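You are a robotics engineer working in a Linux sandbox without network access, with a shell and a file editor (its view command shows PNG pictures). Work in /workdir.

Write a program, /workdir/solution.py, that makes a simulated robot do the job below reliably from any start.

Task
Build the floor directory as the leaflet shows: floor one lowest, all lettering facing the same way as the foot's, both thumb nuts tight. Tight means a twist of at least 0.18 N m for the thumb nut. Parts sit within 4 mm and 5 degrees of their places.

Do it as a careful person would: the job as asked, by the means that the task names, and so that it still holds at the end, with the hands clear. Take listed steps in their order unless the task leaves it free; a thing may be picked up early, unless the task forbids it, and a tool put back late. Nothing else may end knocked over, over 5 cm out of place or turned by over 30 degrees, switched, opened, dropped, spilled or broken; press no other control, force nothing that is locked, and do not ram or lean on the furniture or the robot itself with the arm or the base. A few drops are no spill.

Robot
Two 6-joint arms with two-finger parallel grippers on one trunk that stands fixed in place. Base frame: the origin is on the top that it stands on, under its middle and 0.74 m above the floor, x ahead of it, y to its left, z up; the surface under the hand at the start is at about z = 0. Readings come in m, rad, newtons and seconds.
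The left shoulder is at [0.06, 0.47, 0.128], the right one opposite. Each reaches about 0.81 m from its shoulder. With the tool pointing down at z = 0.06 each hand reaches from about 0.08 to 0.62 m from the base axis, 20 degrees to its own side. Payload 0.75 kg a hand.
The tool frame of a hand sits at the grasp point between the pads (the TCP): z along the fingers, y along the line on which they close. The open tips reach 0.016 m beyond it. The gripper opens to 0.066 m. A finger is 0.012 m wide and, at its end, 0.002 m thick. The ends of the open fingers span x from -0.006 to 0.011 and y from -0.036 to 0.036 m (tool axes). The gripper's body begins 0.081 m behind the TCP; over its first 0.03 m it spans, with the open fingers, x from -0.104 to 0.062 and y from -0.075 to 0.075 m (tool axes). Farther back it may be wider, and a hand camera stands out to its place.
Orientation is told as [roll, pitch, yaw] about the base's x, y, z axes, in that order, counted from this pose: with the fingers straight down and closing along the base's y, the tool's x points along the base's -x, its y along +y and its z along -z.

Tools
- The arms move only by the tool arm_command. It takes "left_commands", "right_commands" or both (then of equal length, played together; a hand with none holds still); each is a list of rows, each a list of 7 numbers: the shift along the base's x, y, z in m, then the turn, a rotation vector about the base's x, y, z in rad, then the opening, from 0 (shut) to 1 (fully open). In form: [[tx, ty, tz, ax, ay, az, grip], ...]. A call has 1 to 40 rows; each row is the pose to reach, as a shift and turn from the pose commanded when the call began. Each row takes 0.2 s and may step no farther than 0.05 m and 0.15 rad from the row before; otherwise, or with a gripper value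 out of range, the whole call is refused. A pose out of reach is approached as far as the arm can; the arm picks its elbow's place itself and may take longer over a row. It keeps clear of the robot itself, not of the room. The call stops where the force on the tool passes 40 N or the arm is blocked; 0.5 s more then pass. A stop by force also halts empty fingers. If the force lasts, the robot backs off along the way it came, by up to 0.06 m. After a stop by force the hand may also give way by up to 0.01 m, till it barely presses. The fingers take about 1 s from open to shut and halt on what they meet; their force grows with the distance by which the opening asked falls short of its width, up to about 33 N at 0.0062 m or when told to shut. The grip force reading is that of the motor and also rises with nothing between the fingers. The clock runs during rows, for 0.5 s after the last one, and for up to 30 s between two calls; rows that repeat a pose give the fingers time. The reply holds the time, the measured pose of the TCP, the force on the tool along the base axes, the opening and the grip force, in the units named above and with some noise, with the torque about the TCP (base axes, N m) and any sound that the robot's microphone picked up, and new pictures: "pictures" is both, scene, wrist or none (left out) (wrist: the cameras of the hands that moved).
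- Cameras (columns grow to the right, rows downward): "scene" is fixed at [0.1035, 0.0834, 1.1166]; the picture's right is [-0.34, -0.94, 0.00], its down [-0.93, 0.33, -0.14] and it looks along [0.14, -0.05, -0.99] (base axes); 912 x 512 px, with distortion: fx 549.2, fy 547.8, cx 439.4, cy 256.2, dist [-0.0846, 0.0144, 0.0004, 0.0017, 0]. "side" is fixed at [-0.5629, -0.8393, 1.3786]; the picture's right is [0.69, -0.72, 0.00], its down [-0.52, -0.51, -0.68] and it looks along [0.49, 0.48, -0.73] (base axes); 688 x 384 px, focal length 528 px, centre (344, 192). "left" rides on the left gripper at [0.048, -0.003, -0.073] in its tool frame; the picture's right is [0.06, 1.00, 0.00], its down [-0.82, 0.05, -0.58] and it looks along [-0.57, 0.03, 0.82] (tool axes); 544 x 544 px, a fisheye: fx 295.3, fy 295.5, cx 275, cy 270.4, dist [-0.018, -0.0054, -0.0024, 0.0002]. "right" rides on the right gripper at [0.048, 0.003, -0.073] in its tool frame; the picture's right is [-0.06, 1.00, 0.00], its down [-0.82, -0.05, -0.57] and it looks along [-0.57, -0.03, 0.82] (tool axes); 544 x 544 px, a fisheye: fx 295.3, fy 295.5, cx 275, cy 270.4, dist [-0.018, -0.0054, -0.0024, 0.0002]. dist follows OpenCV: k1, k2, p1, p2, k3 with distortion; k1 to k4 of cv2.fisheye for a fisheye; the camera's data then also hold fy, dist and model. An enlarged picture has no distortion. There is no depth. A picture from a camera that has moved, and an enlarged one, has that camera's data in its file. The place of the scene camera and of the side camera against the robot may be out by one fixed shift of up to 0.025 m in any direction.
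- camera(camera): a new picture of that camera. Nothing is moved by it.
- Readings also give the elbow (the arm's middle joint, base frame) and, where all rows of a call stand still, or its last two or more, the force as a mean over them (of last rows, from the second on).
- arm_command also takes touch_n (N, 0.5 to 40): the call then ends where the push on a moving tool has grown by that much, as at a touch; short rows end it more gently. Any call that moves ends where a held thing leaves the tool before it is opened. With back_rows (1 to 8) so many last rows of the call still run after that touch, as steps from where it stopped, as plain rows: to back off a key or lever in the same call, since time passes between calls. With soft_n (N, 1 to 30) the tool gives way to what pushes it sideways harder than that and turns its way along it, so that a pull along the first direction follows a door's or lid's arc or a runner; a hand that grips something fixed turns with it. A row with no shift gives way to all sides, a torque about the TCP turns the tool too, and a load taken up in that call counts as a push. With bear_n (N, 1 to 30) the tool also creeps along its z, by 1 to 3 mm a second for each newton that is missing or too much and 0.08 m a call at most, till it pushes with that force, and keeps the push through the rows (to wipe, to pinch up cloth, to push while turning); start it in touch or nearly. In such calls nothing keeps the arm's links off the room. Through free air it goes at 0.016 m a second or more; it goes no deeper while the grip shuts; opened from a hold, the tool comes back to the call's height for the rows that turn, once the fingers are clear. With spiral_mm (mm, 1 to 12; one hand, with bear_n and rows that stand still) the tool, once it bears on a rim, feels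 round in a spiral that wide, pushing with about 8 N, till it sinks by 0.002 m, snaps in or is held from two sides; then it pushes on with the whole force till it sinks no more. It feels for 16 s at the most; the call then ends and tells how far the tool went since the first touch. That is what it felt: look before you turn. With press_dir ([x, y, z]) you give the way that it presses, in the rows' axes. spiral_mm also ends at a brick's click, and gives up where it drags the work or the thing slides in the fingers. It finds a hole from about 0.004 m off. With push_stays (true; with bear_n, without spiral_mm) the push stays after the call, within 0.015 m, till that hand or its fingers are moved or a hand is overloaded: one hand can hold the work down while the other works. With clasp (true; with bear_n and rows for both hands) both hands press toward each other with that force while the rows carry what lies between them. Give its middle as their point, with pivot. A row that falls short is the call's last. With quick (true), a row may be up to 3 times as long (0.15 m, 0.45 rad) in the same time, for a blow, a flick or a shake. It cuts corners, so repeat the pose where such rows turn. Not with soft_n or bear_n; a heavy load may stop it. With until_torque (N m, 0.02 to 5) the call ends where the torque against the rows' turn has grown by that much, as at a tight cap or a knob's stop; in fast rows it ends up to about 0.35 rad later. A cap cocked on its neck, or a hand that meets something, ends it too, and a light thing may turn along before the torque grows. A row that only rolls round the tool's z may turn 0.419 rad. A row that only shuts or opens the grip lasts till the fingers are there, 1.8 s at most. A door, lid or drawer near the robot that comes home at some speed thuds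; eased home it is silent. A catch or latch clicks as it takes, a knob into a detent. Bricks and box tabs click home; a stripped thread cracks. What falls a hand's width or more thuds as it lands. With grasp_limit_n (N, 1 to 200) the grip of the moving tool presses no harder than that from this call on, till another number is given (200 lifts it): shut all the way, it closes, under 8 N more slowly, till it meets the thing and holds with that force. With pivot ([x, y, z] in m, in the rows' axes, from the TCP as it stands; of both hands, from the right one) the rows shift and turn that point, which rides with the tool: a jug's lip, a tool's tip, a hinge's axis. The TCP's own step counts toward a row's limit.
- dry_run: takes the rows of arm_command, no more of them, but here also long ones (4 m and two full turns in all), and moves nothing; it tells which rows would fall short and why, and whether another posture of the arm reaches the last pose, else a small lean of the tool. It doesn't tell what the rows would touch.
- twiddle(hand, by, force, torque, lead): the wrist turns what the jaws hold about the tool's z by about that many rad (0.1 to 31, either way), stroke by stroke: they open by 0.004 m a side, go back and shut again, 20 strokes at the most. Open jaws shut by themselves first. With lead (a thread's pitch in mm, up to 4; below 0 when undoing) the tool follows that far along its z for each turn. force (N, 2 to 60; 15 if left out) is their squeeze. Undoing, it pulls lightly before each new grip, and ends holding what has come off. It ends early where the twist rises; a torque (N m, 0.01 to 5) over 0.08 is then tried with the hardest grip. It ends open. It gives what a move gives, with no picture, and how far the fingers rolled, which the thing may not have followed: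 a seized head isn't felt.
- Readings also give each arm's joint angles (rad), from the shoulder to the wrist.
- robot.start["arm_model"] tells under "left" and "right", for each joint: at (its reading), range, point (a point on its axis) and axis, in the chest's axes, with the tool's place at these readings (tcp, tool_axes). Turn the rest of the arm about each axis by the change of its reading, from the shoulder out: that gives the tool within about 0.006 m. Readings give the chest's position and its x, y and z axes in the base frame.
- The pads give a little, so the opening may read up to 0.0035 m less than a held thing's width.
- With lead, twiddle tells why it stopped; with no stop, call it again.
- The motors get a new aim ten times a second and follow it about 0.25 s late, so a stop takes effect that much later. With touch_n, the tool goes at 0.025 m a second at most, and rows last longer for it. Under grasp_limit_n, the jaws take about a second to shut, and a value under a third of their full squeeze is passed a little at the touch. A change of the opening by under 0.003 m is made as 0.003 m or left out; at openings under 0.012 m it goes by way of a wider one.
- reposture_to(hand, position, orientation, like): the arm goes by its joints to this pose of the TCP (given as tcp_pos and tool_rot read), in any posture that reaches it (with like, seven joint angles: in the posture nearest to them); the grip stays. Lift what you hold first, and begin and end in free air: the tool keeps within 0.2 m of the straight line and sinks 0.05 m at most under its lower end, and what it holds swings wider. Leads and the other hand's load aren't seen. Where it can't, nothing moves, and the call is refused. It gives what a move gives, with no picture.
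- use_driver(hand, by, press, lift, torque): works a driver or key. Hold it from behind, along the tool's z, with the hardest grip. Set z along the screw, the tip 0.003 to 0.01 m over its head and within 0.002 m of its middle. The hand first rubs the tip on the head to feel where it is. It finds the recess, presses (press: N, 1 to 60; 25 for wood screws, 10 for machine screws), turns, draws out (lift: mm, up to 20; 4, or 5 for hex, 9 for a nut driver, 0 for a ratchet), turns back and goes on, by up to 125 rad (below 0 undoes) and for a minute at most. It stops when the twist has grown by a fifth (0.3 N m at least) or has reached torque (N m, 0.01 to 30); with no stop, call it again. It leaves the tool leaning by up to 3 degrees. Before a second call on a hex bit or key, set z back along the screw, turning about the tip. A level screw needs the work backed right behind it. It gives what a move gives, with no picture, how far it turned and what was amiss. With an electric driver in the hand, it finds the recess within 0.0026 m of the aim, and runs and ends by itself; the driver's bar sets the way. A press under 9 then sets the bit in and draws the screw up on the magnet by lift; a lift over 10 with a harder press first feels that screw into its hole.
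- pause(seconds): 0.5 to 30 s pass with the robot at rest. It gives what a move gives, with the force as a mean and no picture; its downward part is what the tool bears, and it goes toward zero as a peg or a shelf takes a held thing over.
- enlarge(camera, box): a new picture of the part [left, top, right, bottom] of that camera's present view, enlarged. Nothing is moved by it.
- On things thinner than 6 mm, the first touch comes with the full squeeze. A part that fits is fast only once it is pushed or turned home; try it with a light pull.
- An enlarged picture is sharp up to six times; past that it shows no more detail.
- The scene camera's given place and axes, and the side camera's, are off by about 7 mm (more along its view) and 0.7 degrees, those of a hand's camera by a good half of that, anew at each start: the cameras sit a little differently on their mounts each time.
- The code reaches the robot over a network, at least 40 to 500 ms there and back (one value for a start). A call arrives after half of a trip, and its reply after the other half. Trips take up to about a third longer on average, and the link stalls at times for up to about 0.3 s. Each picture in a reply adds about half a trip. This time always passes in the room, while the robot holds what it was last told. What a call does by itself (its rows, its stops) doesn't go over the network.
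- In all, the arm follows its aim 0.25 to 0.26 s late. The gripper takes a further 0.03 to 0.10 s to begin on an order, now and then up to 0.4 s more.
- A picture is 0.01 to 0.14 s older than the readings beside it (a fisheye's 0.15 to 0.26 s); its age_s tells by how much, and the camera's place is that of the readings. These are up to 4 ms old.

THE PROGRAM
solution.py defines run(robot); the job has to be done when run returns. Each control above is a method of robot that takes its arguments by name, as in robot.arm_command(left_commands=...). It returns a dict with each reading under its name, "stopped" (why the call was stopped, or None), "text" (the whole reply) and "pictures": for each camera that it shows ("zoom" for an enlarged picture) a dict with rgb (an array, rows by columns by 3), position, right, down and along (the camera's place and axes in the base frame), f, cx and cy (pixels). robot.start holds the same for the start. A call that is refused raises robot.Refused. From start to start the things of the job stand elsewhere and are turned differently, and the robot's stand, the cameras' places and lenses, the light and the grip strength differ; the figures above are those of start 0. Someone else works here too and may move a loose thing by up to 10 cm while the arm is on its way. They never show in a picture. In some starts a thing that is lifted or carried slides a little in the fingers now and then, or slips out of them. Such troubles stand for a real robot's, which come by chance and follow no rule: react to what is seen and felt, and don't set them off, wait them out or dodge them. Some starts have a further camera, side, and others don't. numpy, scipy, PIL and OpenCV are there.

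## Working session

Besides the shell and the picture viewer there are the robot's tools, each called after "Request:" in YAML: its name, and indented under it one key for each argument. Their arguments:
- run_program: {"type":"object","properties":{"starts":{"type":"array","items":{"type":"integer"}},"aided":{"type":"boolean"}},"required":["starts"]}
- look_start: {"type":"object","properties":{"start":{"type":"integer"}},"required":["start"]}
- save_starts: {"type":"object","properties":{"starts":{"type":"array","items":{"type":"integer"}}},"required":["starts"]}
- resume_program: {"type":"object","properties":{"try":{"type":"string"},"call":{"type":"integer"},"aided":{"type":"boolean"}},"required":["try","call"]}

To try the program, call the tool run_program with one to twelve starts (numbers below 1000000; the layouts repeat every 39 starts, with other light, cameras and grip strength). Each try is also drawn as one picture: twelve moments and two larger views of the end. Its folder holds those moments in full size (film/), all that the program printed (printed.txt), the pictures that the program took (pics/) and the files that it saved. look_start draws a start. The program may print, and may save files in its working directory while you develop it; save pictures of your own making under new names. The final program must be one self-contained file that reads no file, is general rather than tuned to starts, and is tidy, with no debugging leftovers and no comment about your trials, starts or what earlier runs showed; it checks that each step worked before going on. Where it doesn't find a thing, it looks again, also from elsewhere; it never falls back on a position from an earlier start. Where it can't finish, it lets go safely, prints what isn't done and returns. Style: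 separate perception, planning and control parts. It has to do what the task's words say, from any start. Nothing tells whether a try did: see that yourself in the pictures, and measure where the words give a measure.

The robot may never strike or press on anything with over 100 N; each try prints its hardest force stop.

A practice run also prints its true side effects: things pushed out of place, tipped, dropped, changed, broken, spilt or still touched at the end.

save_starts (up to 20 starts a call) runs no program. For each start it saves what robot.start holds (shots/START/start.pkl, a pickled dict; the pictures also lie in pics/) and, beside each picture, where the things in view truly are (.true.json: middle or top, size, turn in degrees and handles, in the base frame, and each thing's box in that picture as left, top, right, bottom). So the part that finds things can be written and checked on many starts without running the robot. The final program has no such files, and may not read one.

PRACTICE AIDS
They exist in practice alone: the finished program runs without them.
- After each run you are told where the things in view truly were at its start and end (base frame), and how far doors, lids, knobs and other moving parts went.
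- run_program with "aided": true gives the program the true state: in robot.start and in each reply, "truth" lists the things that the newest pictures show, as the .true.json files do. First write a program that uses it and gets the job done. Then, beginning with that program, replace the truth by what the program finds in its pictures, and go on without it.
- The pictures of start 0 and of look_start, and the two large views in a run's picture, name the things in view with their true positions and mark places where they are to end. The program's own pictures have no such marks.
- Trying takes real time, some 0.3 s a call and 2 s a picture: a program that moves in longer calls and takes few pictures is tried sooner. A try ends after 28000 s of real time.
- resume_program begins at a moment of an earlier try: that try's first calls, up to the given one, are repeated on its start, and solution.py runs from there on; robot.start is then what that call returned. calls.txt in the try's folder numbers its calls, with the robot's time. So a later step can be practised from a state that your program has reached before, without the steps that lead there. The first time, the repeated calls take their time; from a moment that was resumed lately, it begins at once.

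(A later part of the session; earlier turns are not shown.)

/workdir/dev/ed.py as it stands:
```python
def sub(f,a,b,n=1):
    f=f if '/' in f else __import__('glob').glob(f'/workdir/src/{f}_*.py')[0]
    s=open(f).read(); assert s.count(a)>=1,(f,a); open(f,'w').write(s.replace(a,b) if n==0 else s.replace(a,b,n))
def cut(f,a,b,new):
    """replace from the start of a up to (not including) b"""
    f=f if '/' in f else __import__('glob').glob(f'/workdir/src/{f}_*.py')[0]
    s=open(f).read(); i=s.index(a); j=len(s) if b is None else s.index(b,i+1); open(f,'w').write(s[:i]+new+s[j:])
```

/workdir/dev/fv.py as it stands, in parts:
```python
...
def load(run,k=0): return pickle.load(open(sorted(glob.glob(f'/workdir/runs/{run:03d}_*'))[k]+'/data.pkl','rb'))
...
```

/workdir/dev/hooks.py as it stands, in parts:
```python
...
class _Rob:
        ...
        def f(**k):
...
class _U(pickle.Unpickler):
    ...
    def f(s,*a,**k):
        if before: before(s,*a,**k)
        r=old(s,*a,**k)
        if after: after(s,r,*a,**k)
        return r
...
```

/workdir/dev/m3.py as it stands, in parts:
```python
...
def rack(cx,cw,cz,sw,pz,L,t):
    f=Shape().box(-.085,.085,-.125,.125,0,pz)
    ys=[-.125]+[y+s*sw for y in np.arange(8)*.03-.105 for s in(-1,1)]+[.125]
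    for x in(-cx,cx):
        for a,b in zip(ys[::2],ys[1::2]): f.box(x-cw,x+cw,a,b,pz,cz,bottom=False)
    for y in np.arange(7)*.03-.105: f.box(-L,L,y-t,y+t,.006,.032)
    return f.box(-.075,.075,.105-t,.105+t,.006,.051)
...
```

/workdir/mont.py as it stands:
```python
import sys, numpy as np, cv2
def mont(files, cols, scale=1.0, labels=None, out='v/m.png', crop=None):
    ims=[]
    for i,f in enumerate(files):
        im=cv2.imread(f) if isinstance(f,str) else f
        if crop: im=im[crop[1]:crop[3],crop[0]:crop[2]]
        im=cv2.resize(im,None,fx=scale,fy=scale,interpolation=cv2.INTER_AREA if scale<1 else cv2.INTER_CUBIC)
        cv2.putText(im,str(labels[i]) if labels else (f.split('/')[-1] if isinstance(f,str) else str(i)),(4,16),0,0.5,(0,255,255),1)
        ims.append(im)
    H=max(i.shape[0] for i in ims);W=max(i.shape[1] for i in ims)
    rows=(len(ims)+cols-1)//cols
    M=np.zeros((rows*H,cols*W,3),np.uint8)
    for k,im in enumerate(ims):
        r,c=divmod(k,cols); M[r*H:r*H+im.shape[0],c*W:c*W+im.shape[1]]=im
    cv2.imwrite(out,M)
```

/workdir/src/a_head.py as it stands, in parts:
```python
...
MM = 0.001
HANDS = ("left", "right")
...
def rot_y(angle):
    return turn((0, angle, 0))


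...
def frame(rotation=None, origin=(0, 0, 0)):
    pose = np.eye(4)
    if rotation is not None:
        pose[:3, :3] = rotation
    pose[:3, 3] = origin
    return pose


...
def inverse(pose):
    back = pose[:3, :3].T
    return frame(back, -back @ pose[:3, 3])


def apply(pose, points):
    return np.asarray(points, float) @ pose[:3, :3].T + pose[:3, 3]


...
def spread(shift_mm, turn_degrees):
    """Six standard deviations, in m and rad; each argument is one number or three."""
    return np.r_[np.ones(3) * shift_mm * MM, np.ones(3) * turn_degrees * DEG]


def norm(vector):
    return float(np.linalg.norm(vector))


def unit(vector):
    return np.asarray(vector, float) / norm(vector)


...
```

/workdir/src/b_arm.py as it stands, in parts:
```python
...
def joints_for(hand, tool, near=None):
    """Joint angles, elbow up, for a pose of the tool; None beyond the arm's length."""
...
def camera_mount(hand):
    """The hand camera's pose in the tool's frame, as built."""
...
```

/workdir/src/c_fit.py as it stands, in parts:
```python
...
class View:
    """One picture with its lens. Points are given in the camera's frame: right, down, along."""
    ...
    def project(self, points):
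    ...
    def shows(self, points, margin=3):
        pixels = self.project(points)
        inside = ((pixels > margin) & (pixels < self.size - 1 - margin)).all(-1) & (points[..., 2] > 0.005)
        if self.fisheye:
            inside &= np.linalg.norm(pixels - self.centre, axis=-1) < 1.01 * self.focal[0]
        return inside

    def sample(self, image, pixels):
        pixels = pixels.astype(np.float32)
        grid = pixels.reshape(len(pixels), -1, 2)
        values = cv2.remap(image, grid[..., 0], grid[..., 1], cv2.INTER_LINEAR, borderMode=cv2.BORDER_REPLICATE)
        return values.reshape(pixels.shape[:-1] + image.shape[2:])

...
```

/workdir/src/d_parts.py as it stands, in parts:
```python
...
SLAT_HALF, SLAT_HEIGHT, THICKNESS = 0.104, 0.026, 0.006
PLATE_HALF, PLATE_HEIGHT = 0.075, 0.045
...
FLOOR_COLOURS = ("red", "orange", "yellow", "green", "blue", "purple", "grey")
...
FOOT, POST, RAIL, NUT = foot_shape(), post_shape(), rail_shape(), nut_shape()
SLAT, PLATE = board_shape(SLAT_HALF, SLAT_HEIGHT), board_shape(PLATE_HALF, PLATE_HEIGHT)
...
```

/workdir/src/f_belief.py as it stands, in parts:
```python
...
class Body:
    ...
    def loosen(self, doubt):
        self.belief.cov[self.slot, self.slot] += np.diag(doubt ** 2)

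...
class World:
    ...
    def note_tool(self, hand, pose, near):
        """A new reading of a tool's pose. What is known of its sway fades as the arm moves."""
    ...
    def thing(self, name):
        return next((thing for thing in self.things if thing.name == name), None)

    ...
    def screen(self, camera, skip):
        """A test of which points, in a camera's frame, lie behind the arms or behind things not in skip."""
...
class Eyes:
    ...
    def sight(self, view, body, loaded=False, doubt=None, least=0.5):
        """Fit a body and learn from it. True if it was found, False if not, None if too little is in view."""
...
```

View /workdir/v/a.png

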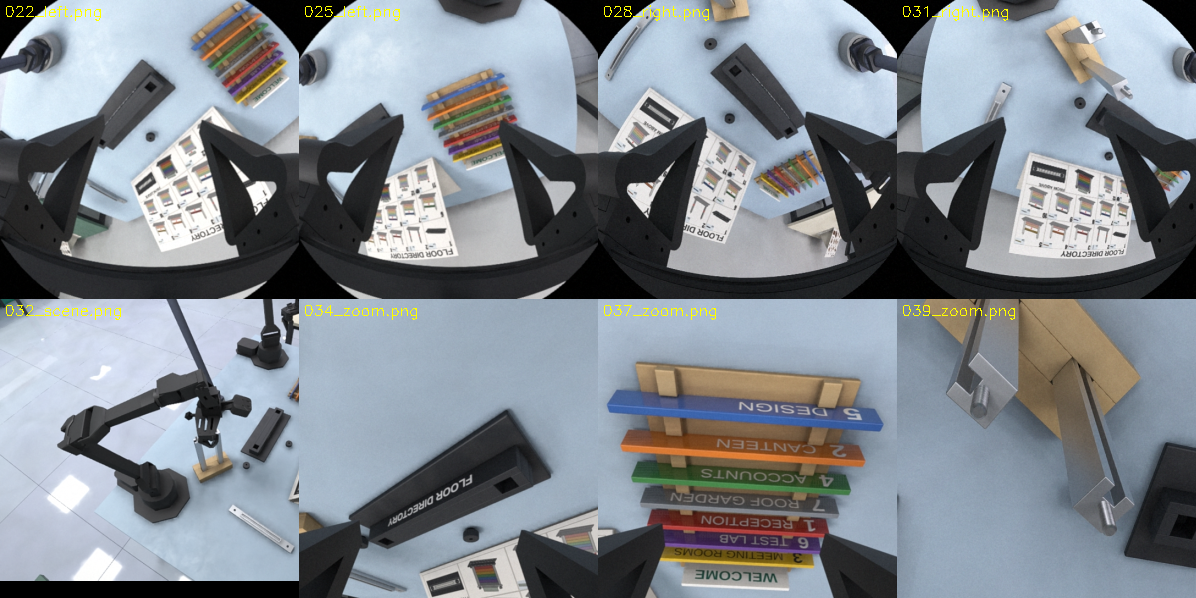

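```bash
cd /workdir && cat dev/fv.py; cat dev/p1.py; cat dev/lay.py; ls runs/013_start*/ck_*; cat runs/013_start5/pics/037_zoom.json; head -40 runs/013_start5/calls.txt | tr '\n' ';' | cut -c1-1200
```

```text
import sys,glob,pickle,os,time
sys.path[:0]=['/workdir','/workdir/dev']
from mont import mont
def load(run,k=0): return pickle.load(open(sorted(glob.glob(f'/workdir/runs/{run:03d}_*'))[k]+'/data.pkl','rb'))
for f in sorted(glob.glob('/workdir/src/*.py')): exec(compile(open(f).read(),f,'exec'))
np.set_printoptions(precision=4,suppress=True,linewidth=170)
L=pickle.load(open('/workdir/layouts.pkl','rb'))
def canvas(view,scale=1,gamma=0.8):
    im=(255*(view.rgb[...,::-1]/255)**gamma).astype(np.uint8); return cv2.resize(im,None,fx=scale,fy=scale,interpolation=cv2.INTER_CUBIC)
def dots(im,px,scale,color,r=12):
    for u in (px+.5)*scale-.5: cv2.circle(im,(int(u[0]*16),int(u[1]*16)),r,color,-1,cv2.LINE_AA,4)
def overlay(world,view,scale=1):
    im=canvas(view,scale); back=inverse(world.cameras[view.camera].pose)
    for t in world.things:
        dots(im,Fit.outline(view,t.shape,back@t.pose,world.screen(view.camera,[t]),5)[1],scale,(0,255,0))
    return im
from lay import *
z=np.zeros(6)
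for s in map(int,sys.argv[1:]):
    w,eyes=make(s); foot=w.thing('foot'); out=f'{s} foot{foot.pose[:2,3]}'; t0=time.time()
    def do(thing,m):
        global out
        T=Transfer(w,thing,m)
        try: hand,g=T.pick()
        except Trouble as e: out+=f' {thing.name}:NOPICK({min(v.min() for v in T.final.values()):.0f})'; thing.attach(foot,m.seat(m.variants[0]),z); return m.variants[0]
        c,v=m.options(hand,[g])[0]; out+=f' {thing.name[:3]}:{hand[0]}{gs(g)}'
        if c==np.inf:
            thing.attach(w.tools[hand],inverse(g.pose),z)
            if thing.shape is NUT:
                P=T.relay(hand,g)
                if P is None: out+='NORELAY'
                else: thing.attach(None,P,z); out+=f'>{P[:2,3]}'; hand,g=T.pick(); out+=f'{hand[0]}{gs(g)}'
            else:
                H=T.handover(hand,g)
                if H is None: out+='NOHANDOVER'
                else: hand=other_hand(hand); out+=f'>{gs(H[0])}{crowding([g],[H[0]])[0,0]:.0f}@{H[1][:3,3].round(2)}'; g=H[0]
            c,v=m.options(hand,[g])[0]
        out+=f'={c:.0f}'; thing.attach(foot,m.seat(v),z); return v
    sides=[-1,1]
    for n in ('first post','second post'): sides.remove(do(w.thing(n),PostMating(w,w.thing(n),sides))[0])
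    for k,n in enumerate(FLOOR_COLOURS):
        m=SlatMating(w,w.thing(n),k)
        if k in (0,4): do(w.thing(n),m)
        else: w.thing(n).attach(foot,m.seat(),z)
    do(w.thing('rail'),RailMating(w,w.thing('rail'))); sides=[-1,1]
    for n in ('first nut','second nut'):
        if w.thing(n): sides.remove(do(w.thing(n),NutMating(w,w.thing(n),sides))[0])
    do(w.thing('plate'),PlateMating(w,w.thing('plate')))
    print(out,round(time.time()-t0))
from fv import *
import json
def truth(s):
    T={}
    for f in glob.glob(f'/workdir/shots/{s}/pics/*true.json'):
        j=json.load(open(f)); j=j if isinstance(j,list) else j.get('things',[])
        for x in j: T[(x['name'],tuple(x['centre']))]=x
    for x in L[s]: T[(x['name'],tuple(x['centre']))]=x
    return list(T.values())
class Fake:
    def __init__(s,st): s.start=st
def make(s):
    st=pickle.load(open(f'/workdir/shots/{s}/start.pkl','rb')); w=World(st); X=truth(s); by=lambda n:[x for x in X if x['name']==n]
    P=lambda x,z=0:flat_pose(*x['centre'][:2],x['yaw']*DEG,z); z=np.zeros(6)
    f=by('sign foot'); w.add('foot',FOOT,None,P(f[0]) if f else flat_pose(.33,-.07,-np.pi/2),z)
    pl=by('welcome plate')[0]; rack=w.add('rack',RACK,None,P(pl)@shift(y=-.105),z)
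    for n,y in zip(('blue','orange','green','grey','red','purple','yellow','plate'),RACK_SLOTS): w.add(n,PLATE if n=='plate' else SLAT,rack,shift(0,y,RACK_FLOOR),z)
    a,b=by('grooved post'); c=(np.array(a['centre'])+b['centre'])/2; d=np.array(a['centre'])-b['centre']
    h=w.add('holder',HOLDER,None,flat_pose(*c[:2],np.arctan2(d[1],d[0])),z)
    for n,x in (('first post',a),('second post',b)): w.add(n,POST,h,inverse(h.pose)@P(x,HOLDER_FLOOR),z)
    w.add('rail',RAIL,None,P(by('top rail')[0]),z)
    for n,x in zip(('first nut','second nut'),by('thumb nut')): w.add(n,NUT,None,P(x),z)
    l=by('leaflet'); w.add('leaflet',LEAFLET,None,P(l[0]) if l else flat_pose(.66,0,-np.pi/2),z)
    for h in HANDS: w.limbs[h].read=posture(h,parking_pose(h))
    return w,Eyes(Fake(st),w)
def gs(g):
    p=apply(g.pose,PAD); return f"[{p[0]*1e3:.0f} t{np.degrees(np.arcsin(g.pose[0,2] if abs(g.pose[0,1])<.5 else g.pose[1,2])):.0f} x{g.pose[0,0]:+.0f}]"
runs/013_start0/ck_0031_72.8.pkl
runs/013_start0/ck_0040_88.5.pkl
runs/013_start0/ck_0076_145.4.pkl
runs/013_start0/ck_0086_165.4.pkl
runs/013_start0/ck_0128_233.3.pkl
runs/013_start1/ck_0031_74.1.pkl
runs/013_start1/ck_0040_88.2.pkl
runs/013_start1/ck_0073_134.7.pkl
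runs/013_start1/ck_0083_153.2.pkl
runs/013_start12/ck_0031_63.1.pkl
runs/013_start12/ck_0040_75.1.pkl
runs/013_start12/ck_0071_110.6.pkl
runs/013_start12/ck_0081_126.5.pkl
runs/013_start12/ck_0115_164.3.pkl
runs/013_start5/ck_0031_75.0.pkl
runs/013_start5/ck_0040_90.0.pkl
runs/013_start5/ck_0069_130.4.pkl
runs/013_start5/ck_0079_148.6.pkl
runs/013_start5/ck_0118_207.2.pkl
runs/013_start6/ck_0031_69.9.pkl
runs/013_start6/ck_0041_88.1.pkl
runs/013_start6/ck_0071_127.9.pkl
runs/013_start6/ck_0080_141.2.pkl
runs/013_start6/ck_0112_188.7.pkl
runs/013_start7/ck_0031_61.7.pkl
runs/013_start7/ck_0040_76.7.pkl
runs/013_start7/ck_0076_115.8.pkl
runs/013_start7/ck_0085_128.3.pkl
runs/013_start7/ck_0120_171.9.pkl
{"position": [0.1966, 0.3104, 0.2344], "right": [-0.038, 0.9982, -0.0452], "down": [0.5277, 0.0584, 0.8474], "along": [0.8486, 0.0083, -0.529], "f": 469.1, "cx": 259.7, "cy": 512.7, "age_s": 0.229}1 1.0 s reposture_to;2 4.4 s arm_command;3 6.0 s arm_command;4 7.2 s arm_command;5 7.5 s camera;6 9.2 s arm_command;7 10.4 s arm_command;8 10.7 s camera;9 11.8 s reposture_to;10 16.6 s arm_command;11 18.1 s arm_command;12 19.3 s arm_command;13 19.6 s camera;14 21.4 s arm_command;15 22.6 s arm_command;16 22.8 s camera;17 26.8 s arm_command;18 27.1 s camera;19 42.8 s arm_command;20 43.0 s camera;21 53.0 s arm_command;22 53.3 s camera;23 60.9 s arm_command;24 61.2 s camera;25 64.3 s camera;26 68.1 s arm_command;27 68.3 s enlarge;28 72.2 s arm_command;29 72.4 s enlarge;30 75.0 s arm_command;31 75.2 s enlarge;32 79.8 s arm_command;33 80.1 s camera;34 82.4 s arm_command;35 82.6 s camera;36 84.7 s arm_command;37 86.4 s arm_command;38 87.8 s arm_command;39 90.0 s arm_command;40 90.2 s camera;
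```

```bash
cd /workdir && cat > dev/ck.py <<'E'
"""load checkpoints and saved pictures offline"""
from fv import *
import json
class _R:
    Refused=Exception
class _U(pickle.Unpickler):
    def persistent_load(s,n): return _R() if n=='ROB' else globals()[n]
def ck(f): return _U(open(f,'rb')).load()
def pic(world,f,camera):
    p=json.load(open(f[:-4]+'.json')); p['rgb']=cv2.imread(f)[...,::-1].copy(); v=View(p); v.camera=camera
    if camera in HANDS: world.note_tool(camera,v.given@inverse(camera_mount(camera)),joints_for(camera,v.given@inverse(camera_mount(camera))))
    return v
E
cat > dev/t1.py <<'E'
from ck import *
rows=[]
for s in (0,1,5,6,7,12):
    d=f'/workdir/runs/013_start{s}'; J=ck(sorted(glob.glob(d+'/ck_*'))[0]); w=J.world; eyes=J.crew.eyes
    zs=sorted(glob.glob(d+'/pics/*.png')); zs=[f for f in zs if 33<=int(f.split('/')[-1][:3])<=38]; print(s,[f[-12:] for f in zs])
    v=pic(w,zs[1],'left'); rack=w.thing('rack'); rack.loosen(spread(3,1)); print(eyes.sight(v,rack,loaded=True)); col=[]
    for n in FLOOR_COLOURS+('plate',):
        t=w.thing(n); H=PLATE_HEIGHT if n=='plate' else SLAT_HEIGHT
        x,z=np.meshgrid(np.arange(-.104,.104,.001),np.arange(H,0,-.001)); P=np.dstack([x,0*x-.003,z]).reshape(-1,3)
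        seen=apply(inverse(w.cameras['left'].pose)@t.pose,P); ok=v.shows(seen)&~w.screen('left',[t])(seen)
        im=v.sample(v.rgb,v.project(seen)); im[~ok]//=4; col.append(im.reshape(*x.shape,3)[...,::-1])
    rows.append(np.vstack(col))
mont(rows,3,2,None,'/workdir/v/a.png')
E
cd dev && python3 t1.py
```

```text
0 ['33_scene.png', '035_zoom.png', '038_zoom.png']
None
1 ['034_zoom.png', '037_zoom.png']
True
5 ['034_zoom.png', '037_zoom.png']
True
6 ['034_zoom.png', '037_zoom.png']
True
7 ['035_zoom.png', '037_zoom.png']Traceback (most recent call last):
  File "/workdir/dev/t1.py", line 6, in <module>
    v=pic(w,zs[1],'left'); rack=w.thing('rack'); rack.loosen(spread(3,1)); print(eyes.sight(v,rack,loaded=True)); col=[]
  File "/workdir/dev/ck.py", line 11, in pic
    if camera in HANDS: world.note_tool(camera,v.given@inverse(camera_mount(camera)),joints_for(camera,v.given@inverse(camera_mount(camera))))
                        ~~~~~~~~~~~~~~~^^^^^^^^^^^^^^^^^^^^^^^^^^^^^^^^^^^^^^^^^^^^^^^^^^^^^^^^^^^^^^^^^^^^^^^^^^^^^^^^^^^^^^^^^^^^^^^^^^^^^^^
  File "/workdir/src/f_belief.py", line 136, in note_tool
    keep = 0.0 if limb.read is None else 0.98 * np.exp(-norm(read - limb.read))
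                                                             ~~~~~^~~~~~~~~~~
TypeError: unsupported operand type(s) for -: 'NoneType' and 'float'
```

View /workdir/v/a.png

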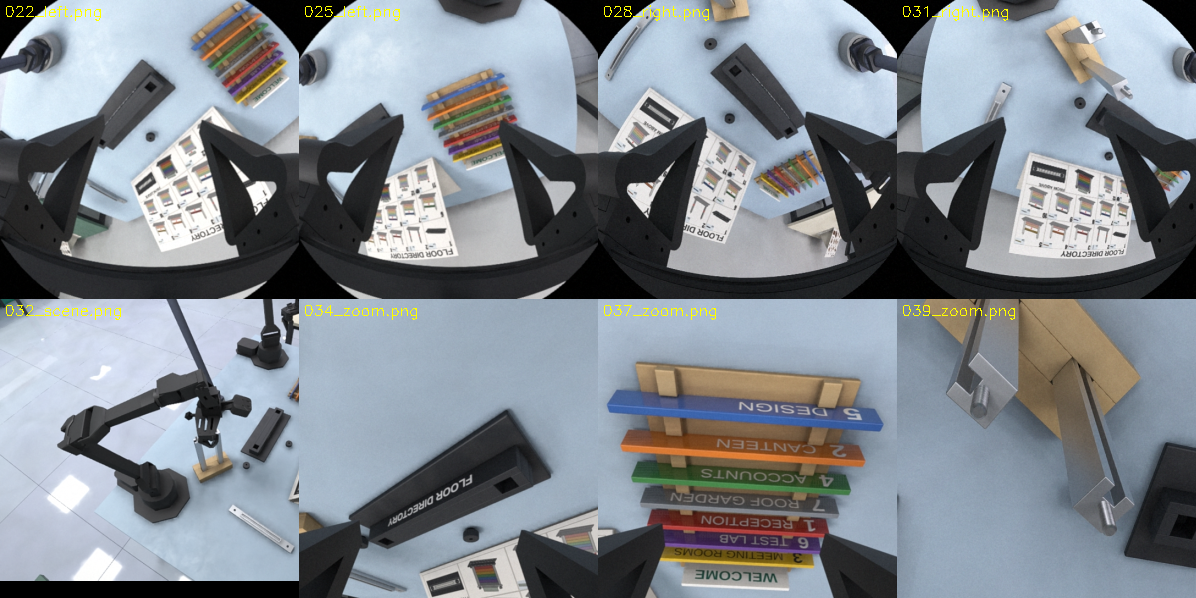

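```bash
cd /workdir/dev && python3 - <<'E'
s=open('t1.py').read()
s=s.replace("zs=[f for f in zs if 33<=int(f.split('/')[-1][:3])<=38]; print(s,[f[-12:] for f in zs])","zs=[f for f in zs if 30<=int(f.split('/')[-1][:3])<=42 and 'scene' not in f and json.load(open(f[:-4]+'.json'))['position'][1]>0]; print(s,[f[-12:] for f in zs])").replace("zs[1]","zs[-1]")
open('t1.py','w').write(s)
E
python3 t1.py
```

```text
0 ['035_zoom.png', '038_zoom.png']
True
1 ['034_zoom.png', '037_zoom.png']
True
5 ['034_zoom.png', '037_zoom.png']
True
6 ['037_zoom.png']
True
7 ['032_zoom.png', '035_zoom.png']
True
12 ['034_zoom.png', '037_zoom.png']
True
```

View /workdir/v/a.png

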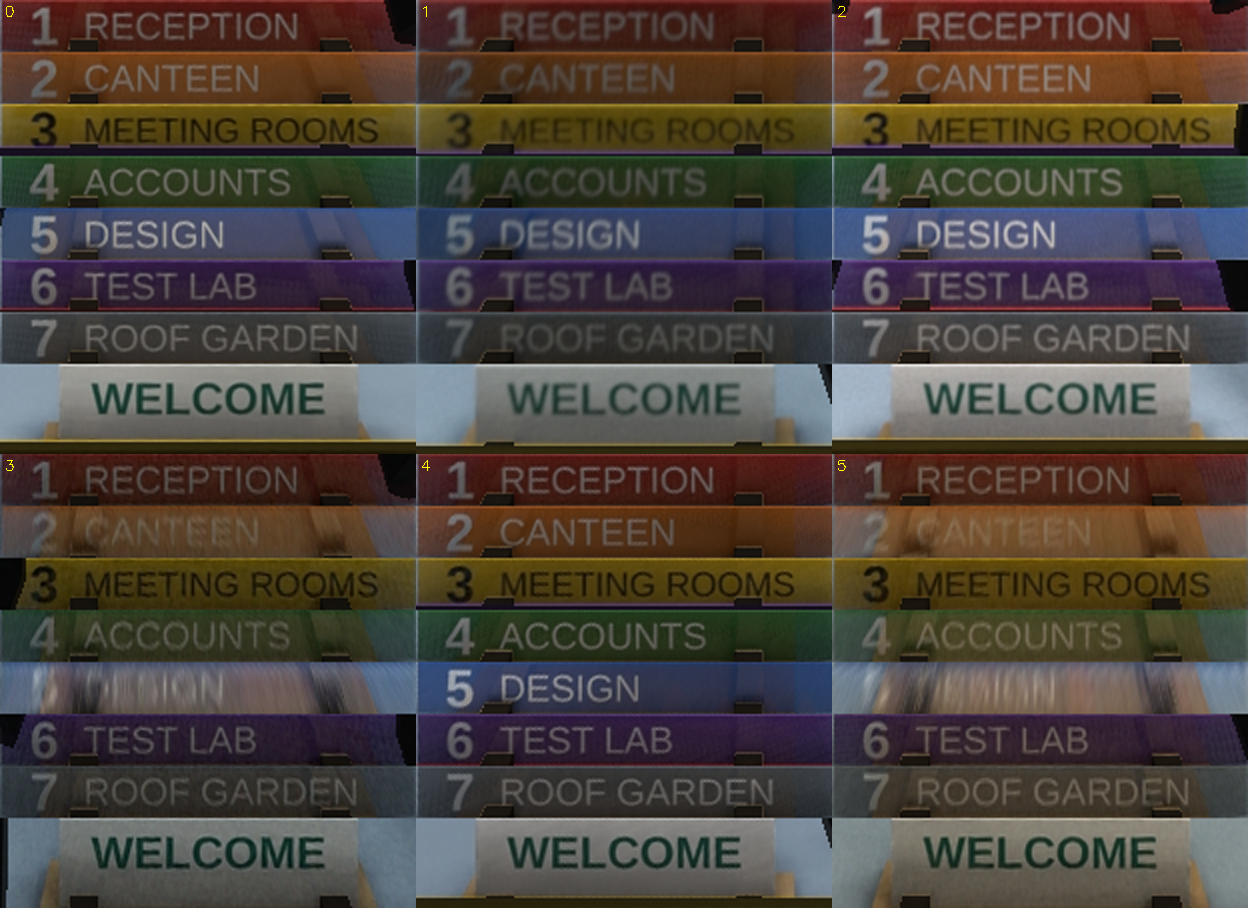

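```bash
cd /workdir && PYTHONPATH=dev python3 - <<'E'
from ed import *
s=open('src/g_survey.py').read()
s+='''
# The lettered face of a thing: its y, its height, and patches (x from, x to, z from, z to) with ink and without.
LETTERING = {SLAT: (-THICKNESS / 2, SLAT_HEIGHT, [(-87, -76, 9, 20), (-60, 5, 9, 18)], [(-71, -66, 10, 20)]),
             PLATE: (-THICKNESS / 2, PLATE_HEIGHT, [(-55, 55, 29, 34)], [(-55, 55, 11, 16)]),
             FOOT: (-0.02, None, [(-60, 60, 18, 26)], [(90, 120, 18, 26)])}


def ink(world, view, thing, turned, patch):
    """The contrast of fine strokes in a patch of the lettered face, were the thing turned so; None if not seen."""
    x, z = np.meshgrid(np.arange(patch[0] - 3, patch[1] + 3, 0.5) * MM, np.arange(*patch[2:]) * MM)
    pose = inverse(world.cameras[view.camera].pose) @ thing.pose @ turned
    seen = apply(pose, np.dstack([x, np.full(x.shape, LETTERING[thing.shape][0]), z]))
    points = seen.reshape(-1, 3)[::7]
    clear = view.shows(points) & ~world.screen(view.camera, [thing])(points)
    if clear.mean() < 0.9 or pose[:3, 1] @ unit(points.mean(0)) < 0.45:
        return None
    colours = view.colours(seen)
    strokes = cv2.blur(colours, (3, 1)) - cv2.blur(colours, (13, 1))
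    return float(np.linalg.norm(strokes[:, 6:-6], axis=-1).mean())

'''
open('src/g_survey.py','w').write(s)
E
cat > dev/t1.py <<'E'
from ck import *
f=lambda v:'  - ' if v is None else f'{v*1e3:4.0f}'
def show(w,v,t):
    y,H,inked,bare=LETTERING[t.shape]; out=''
    for T in [np.eye(4)]+([frame(rot_y(np.pi),(0,0,H))] if H else []):
        out+=' '.join(f(ink(w,v,t,T,p)) for p in inked)+' /'+' '.join(f(ink(w,v,t,T,p)) for p in bare)+'  | '
    return out
for s in (0,1,6,12):
    d=f'/workdir/runs/013_start{s}'; J=ck(sorted(glob.glob(d+'/ck_*'))[0]); w=J.world; eyes=J.crew.eyes
    zs=sorted(glob.glob(d+'/pics/*.png')); zs=[f for f in zs if 30<=int(f.split('/')[-1][:3])<=42 and 'scene' not in f and json.load(open(f[:-4]+'.json'))['position'][1]>0]
    if len(zs)>1:
        v=pic(w,zs[0],'left'); t=w.thing('foot'); eyes.sight(v,t); print('foot',show(w,v,t))
    v=pic(w,zs[-1],'left'); rack=w.thing('rack'); eyes.sight(v,rack,loaded=True)
    for n in FLOOR_COLOURS+('plate',): print(s,f'{n:7}',show(w,v,w.thing(n)))
E
cd dev; python3 t1.py
```

```text
foot  433 /  10  | 
0 red      332  262 /  53  |   44  267 /  61  | 
0 orange    -   242 /  -   |   -    -  /  -   | 
0 yellow   295  285 /  53  |  174  271 / 253  | 
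0 green    302  287 /  44  |   43  210 /  35  | 
0 blue      -    -  /  -   |   -    -  /  -   | 
0 purple   261  196 /  44  |   34  117 /  42  | 
0 grey     180  175 /  32  |   25  187 / 218  | 
0 plate    353 /   5  |    5 / 342  | 
foot  246 /  12  | 
1 red      201  185 /  34  |   43  202 / 112  | 
1 orange    -   175 /  -   |   33   99 /  64  | 
1 yellow   164  149 /  34  |   93  146 / 179  | 
1 green    176  205 /  29  |   44  170 /  55  | 
1 blue      -    -  /  -   |   -    -  /  -   | 
1 purple   167  148 /  20  |   36   87 /  62  | 
1 grey     137  122 /  21  |   34  146 / 160  | 
1 plate    235 /   7  |    7 / 227  | 
6 red      281  238 /  78  |   -   235 /  -   | 
6 orange    -    -  /  -   |   -    -  /  -   | 
6 yellow   262  275 / 102  |  166  268 / 261  | 
6 green     -    -  /  -   |   -    -  /  -   | 
6 blue      -    -  /  -   |   -    -  /  -   | 
6 purple   259  194 /  61  |   50  120 /  58  | 
6 grey      -    -  /  -   |   -    -  /  -   | 
6 plate    413 /  18  |   18 / 400  | 
foot   -  /  -   | 
12 red       -   218 /  65  |   -   238 /  -   | 
12 orange    -    -  /  -   |   -    -  /  -   | 
12 yellow   252  276 /  64  |  154  269 / 276  | 
12 green     -    -  /  -   |   -    -  /  -   | 
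12 blue      -    -  /  -   |   -    -  /  -   | 
12 purple   238  182 /  58  |   35  117 /  40  | 
12 grey      -    -  /  -   |   -    -  /  -   | 
12 plate    381 /  13  |   13 / 369  | 
```

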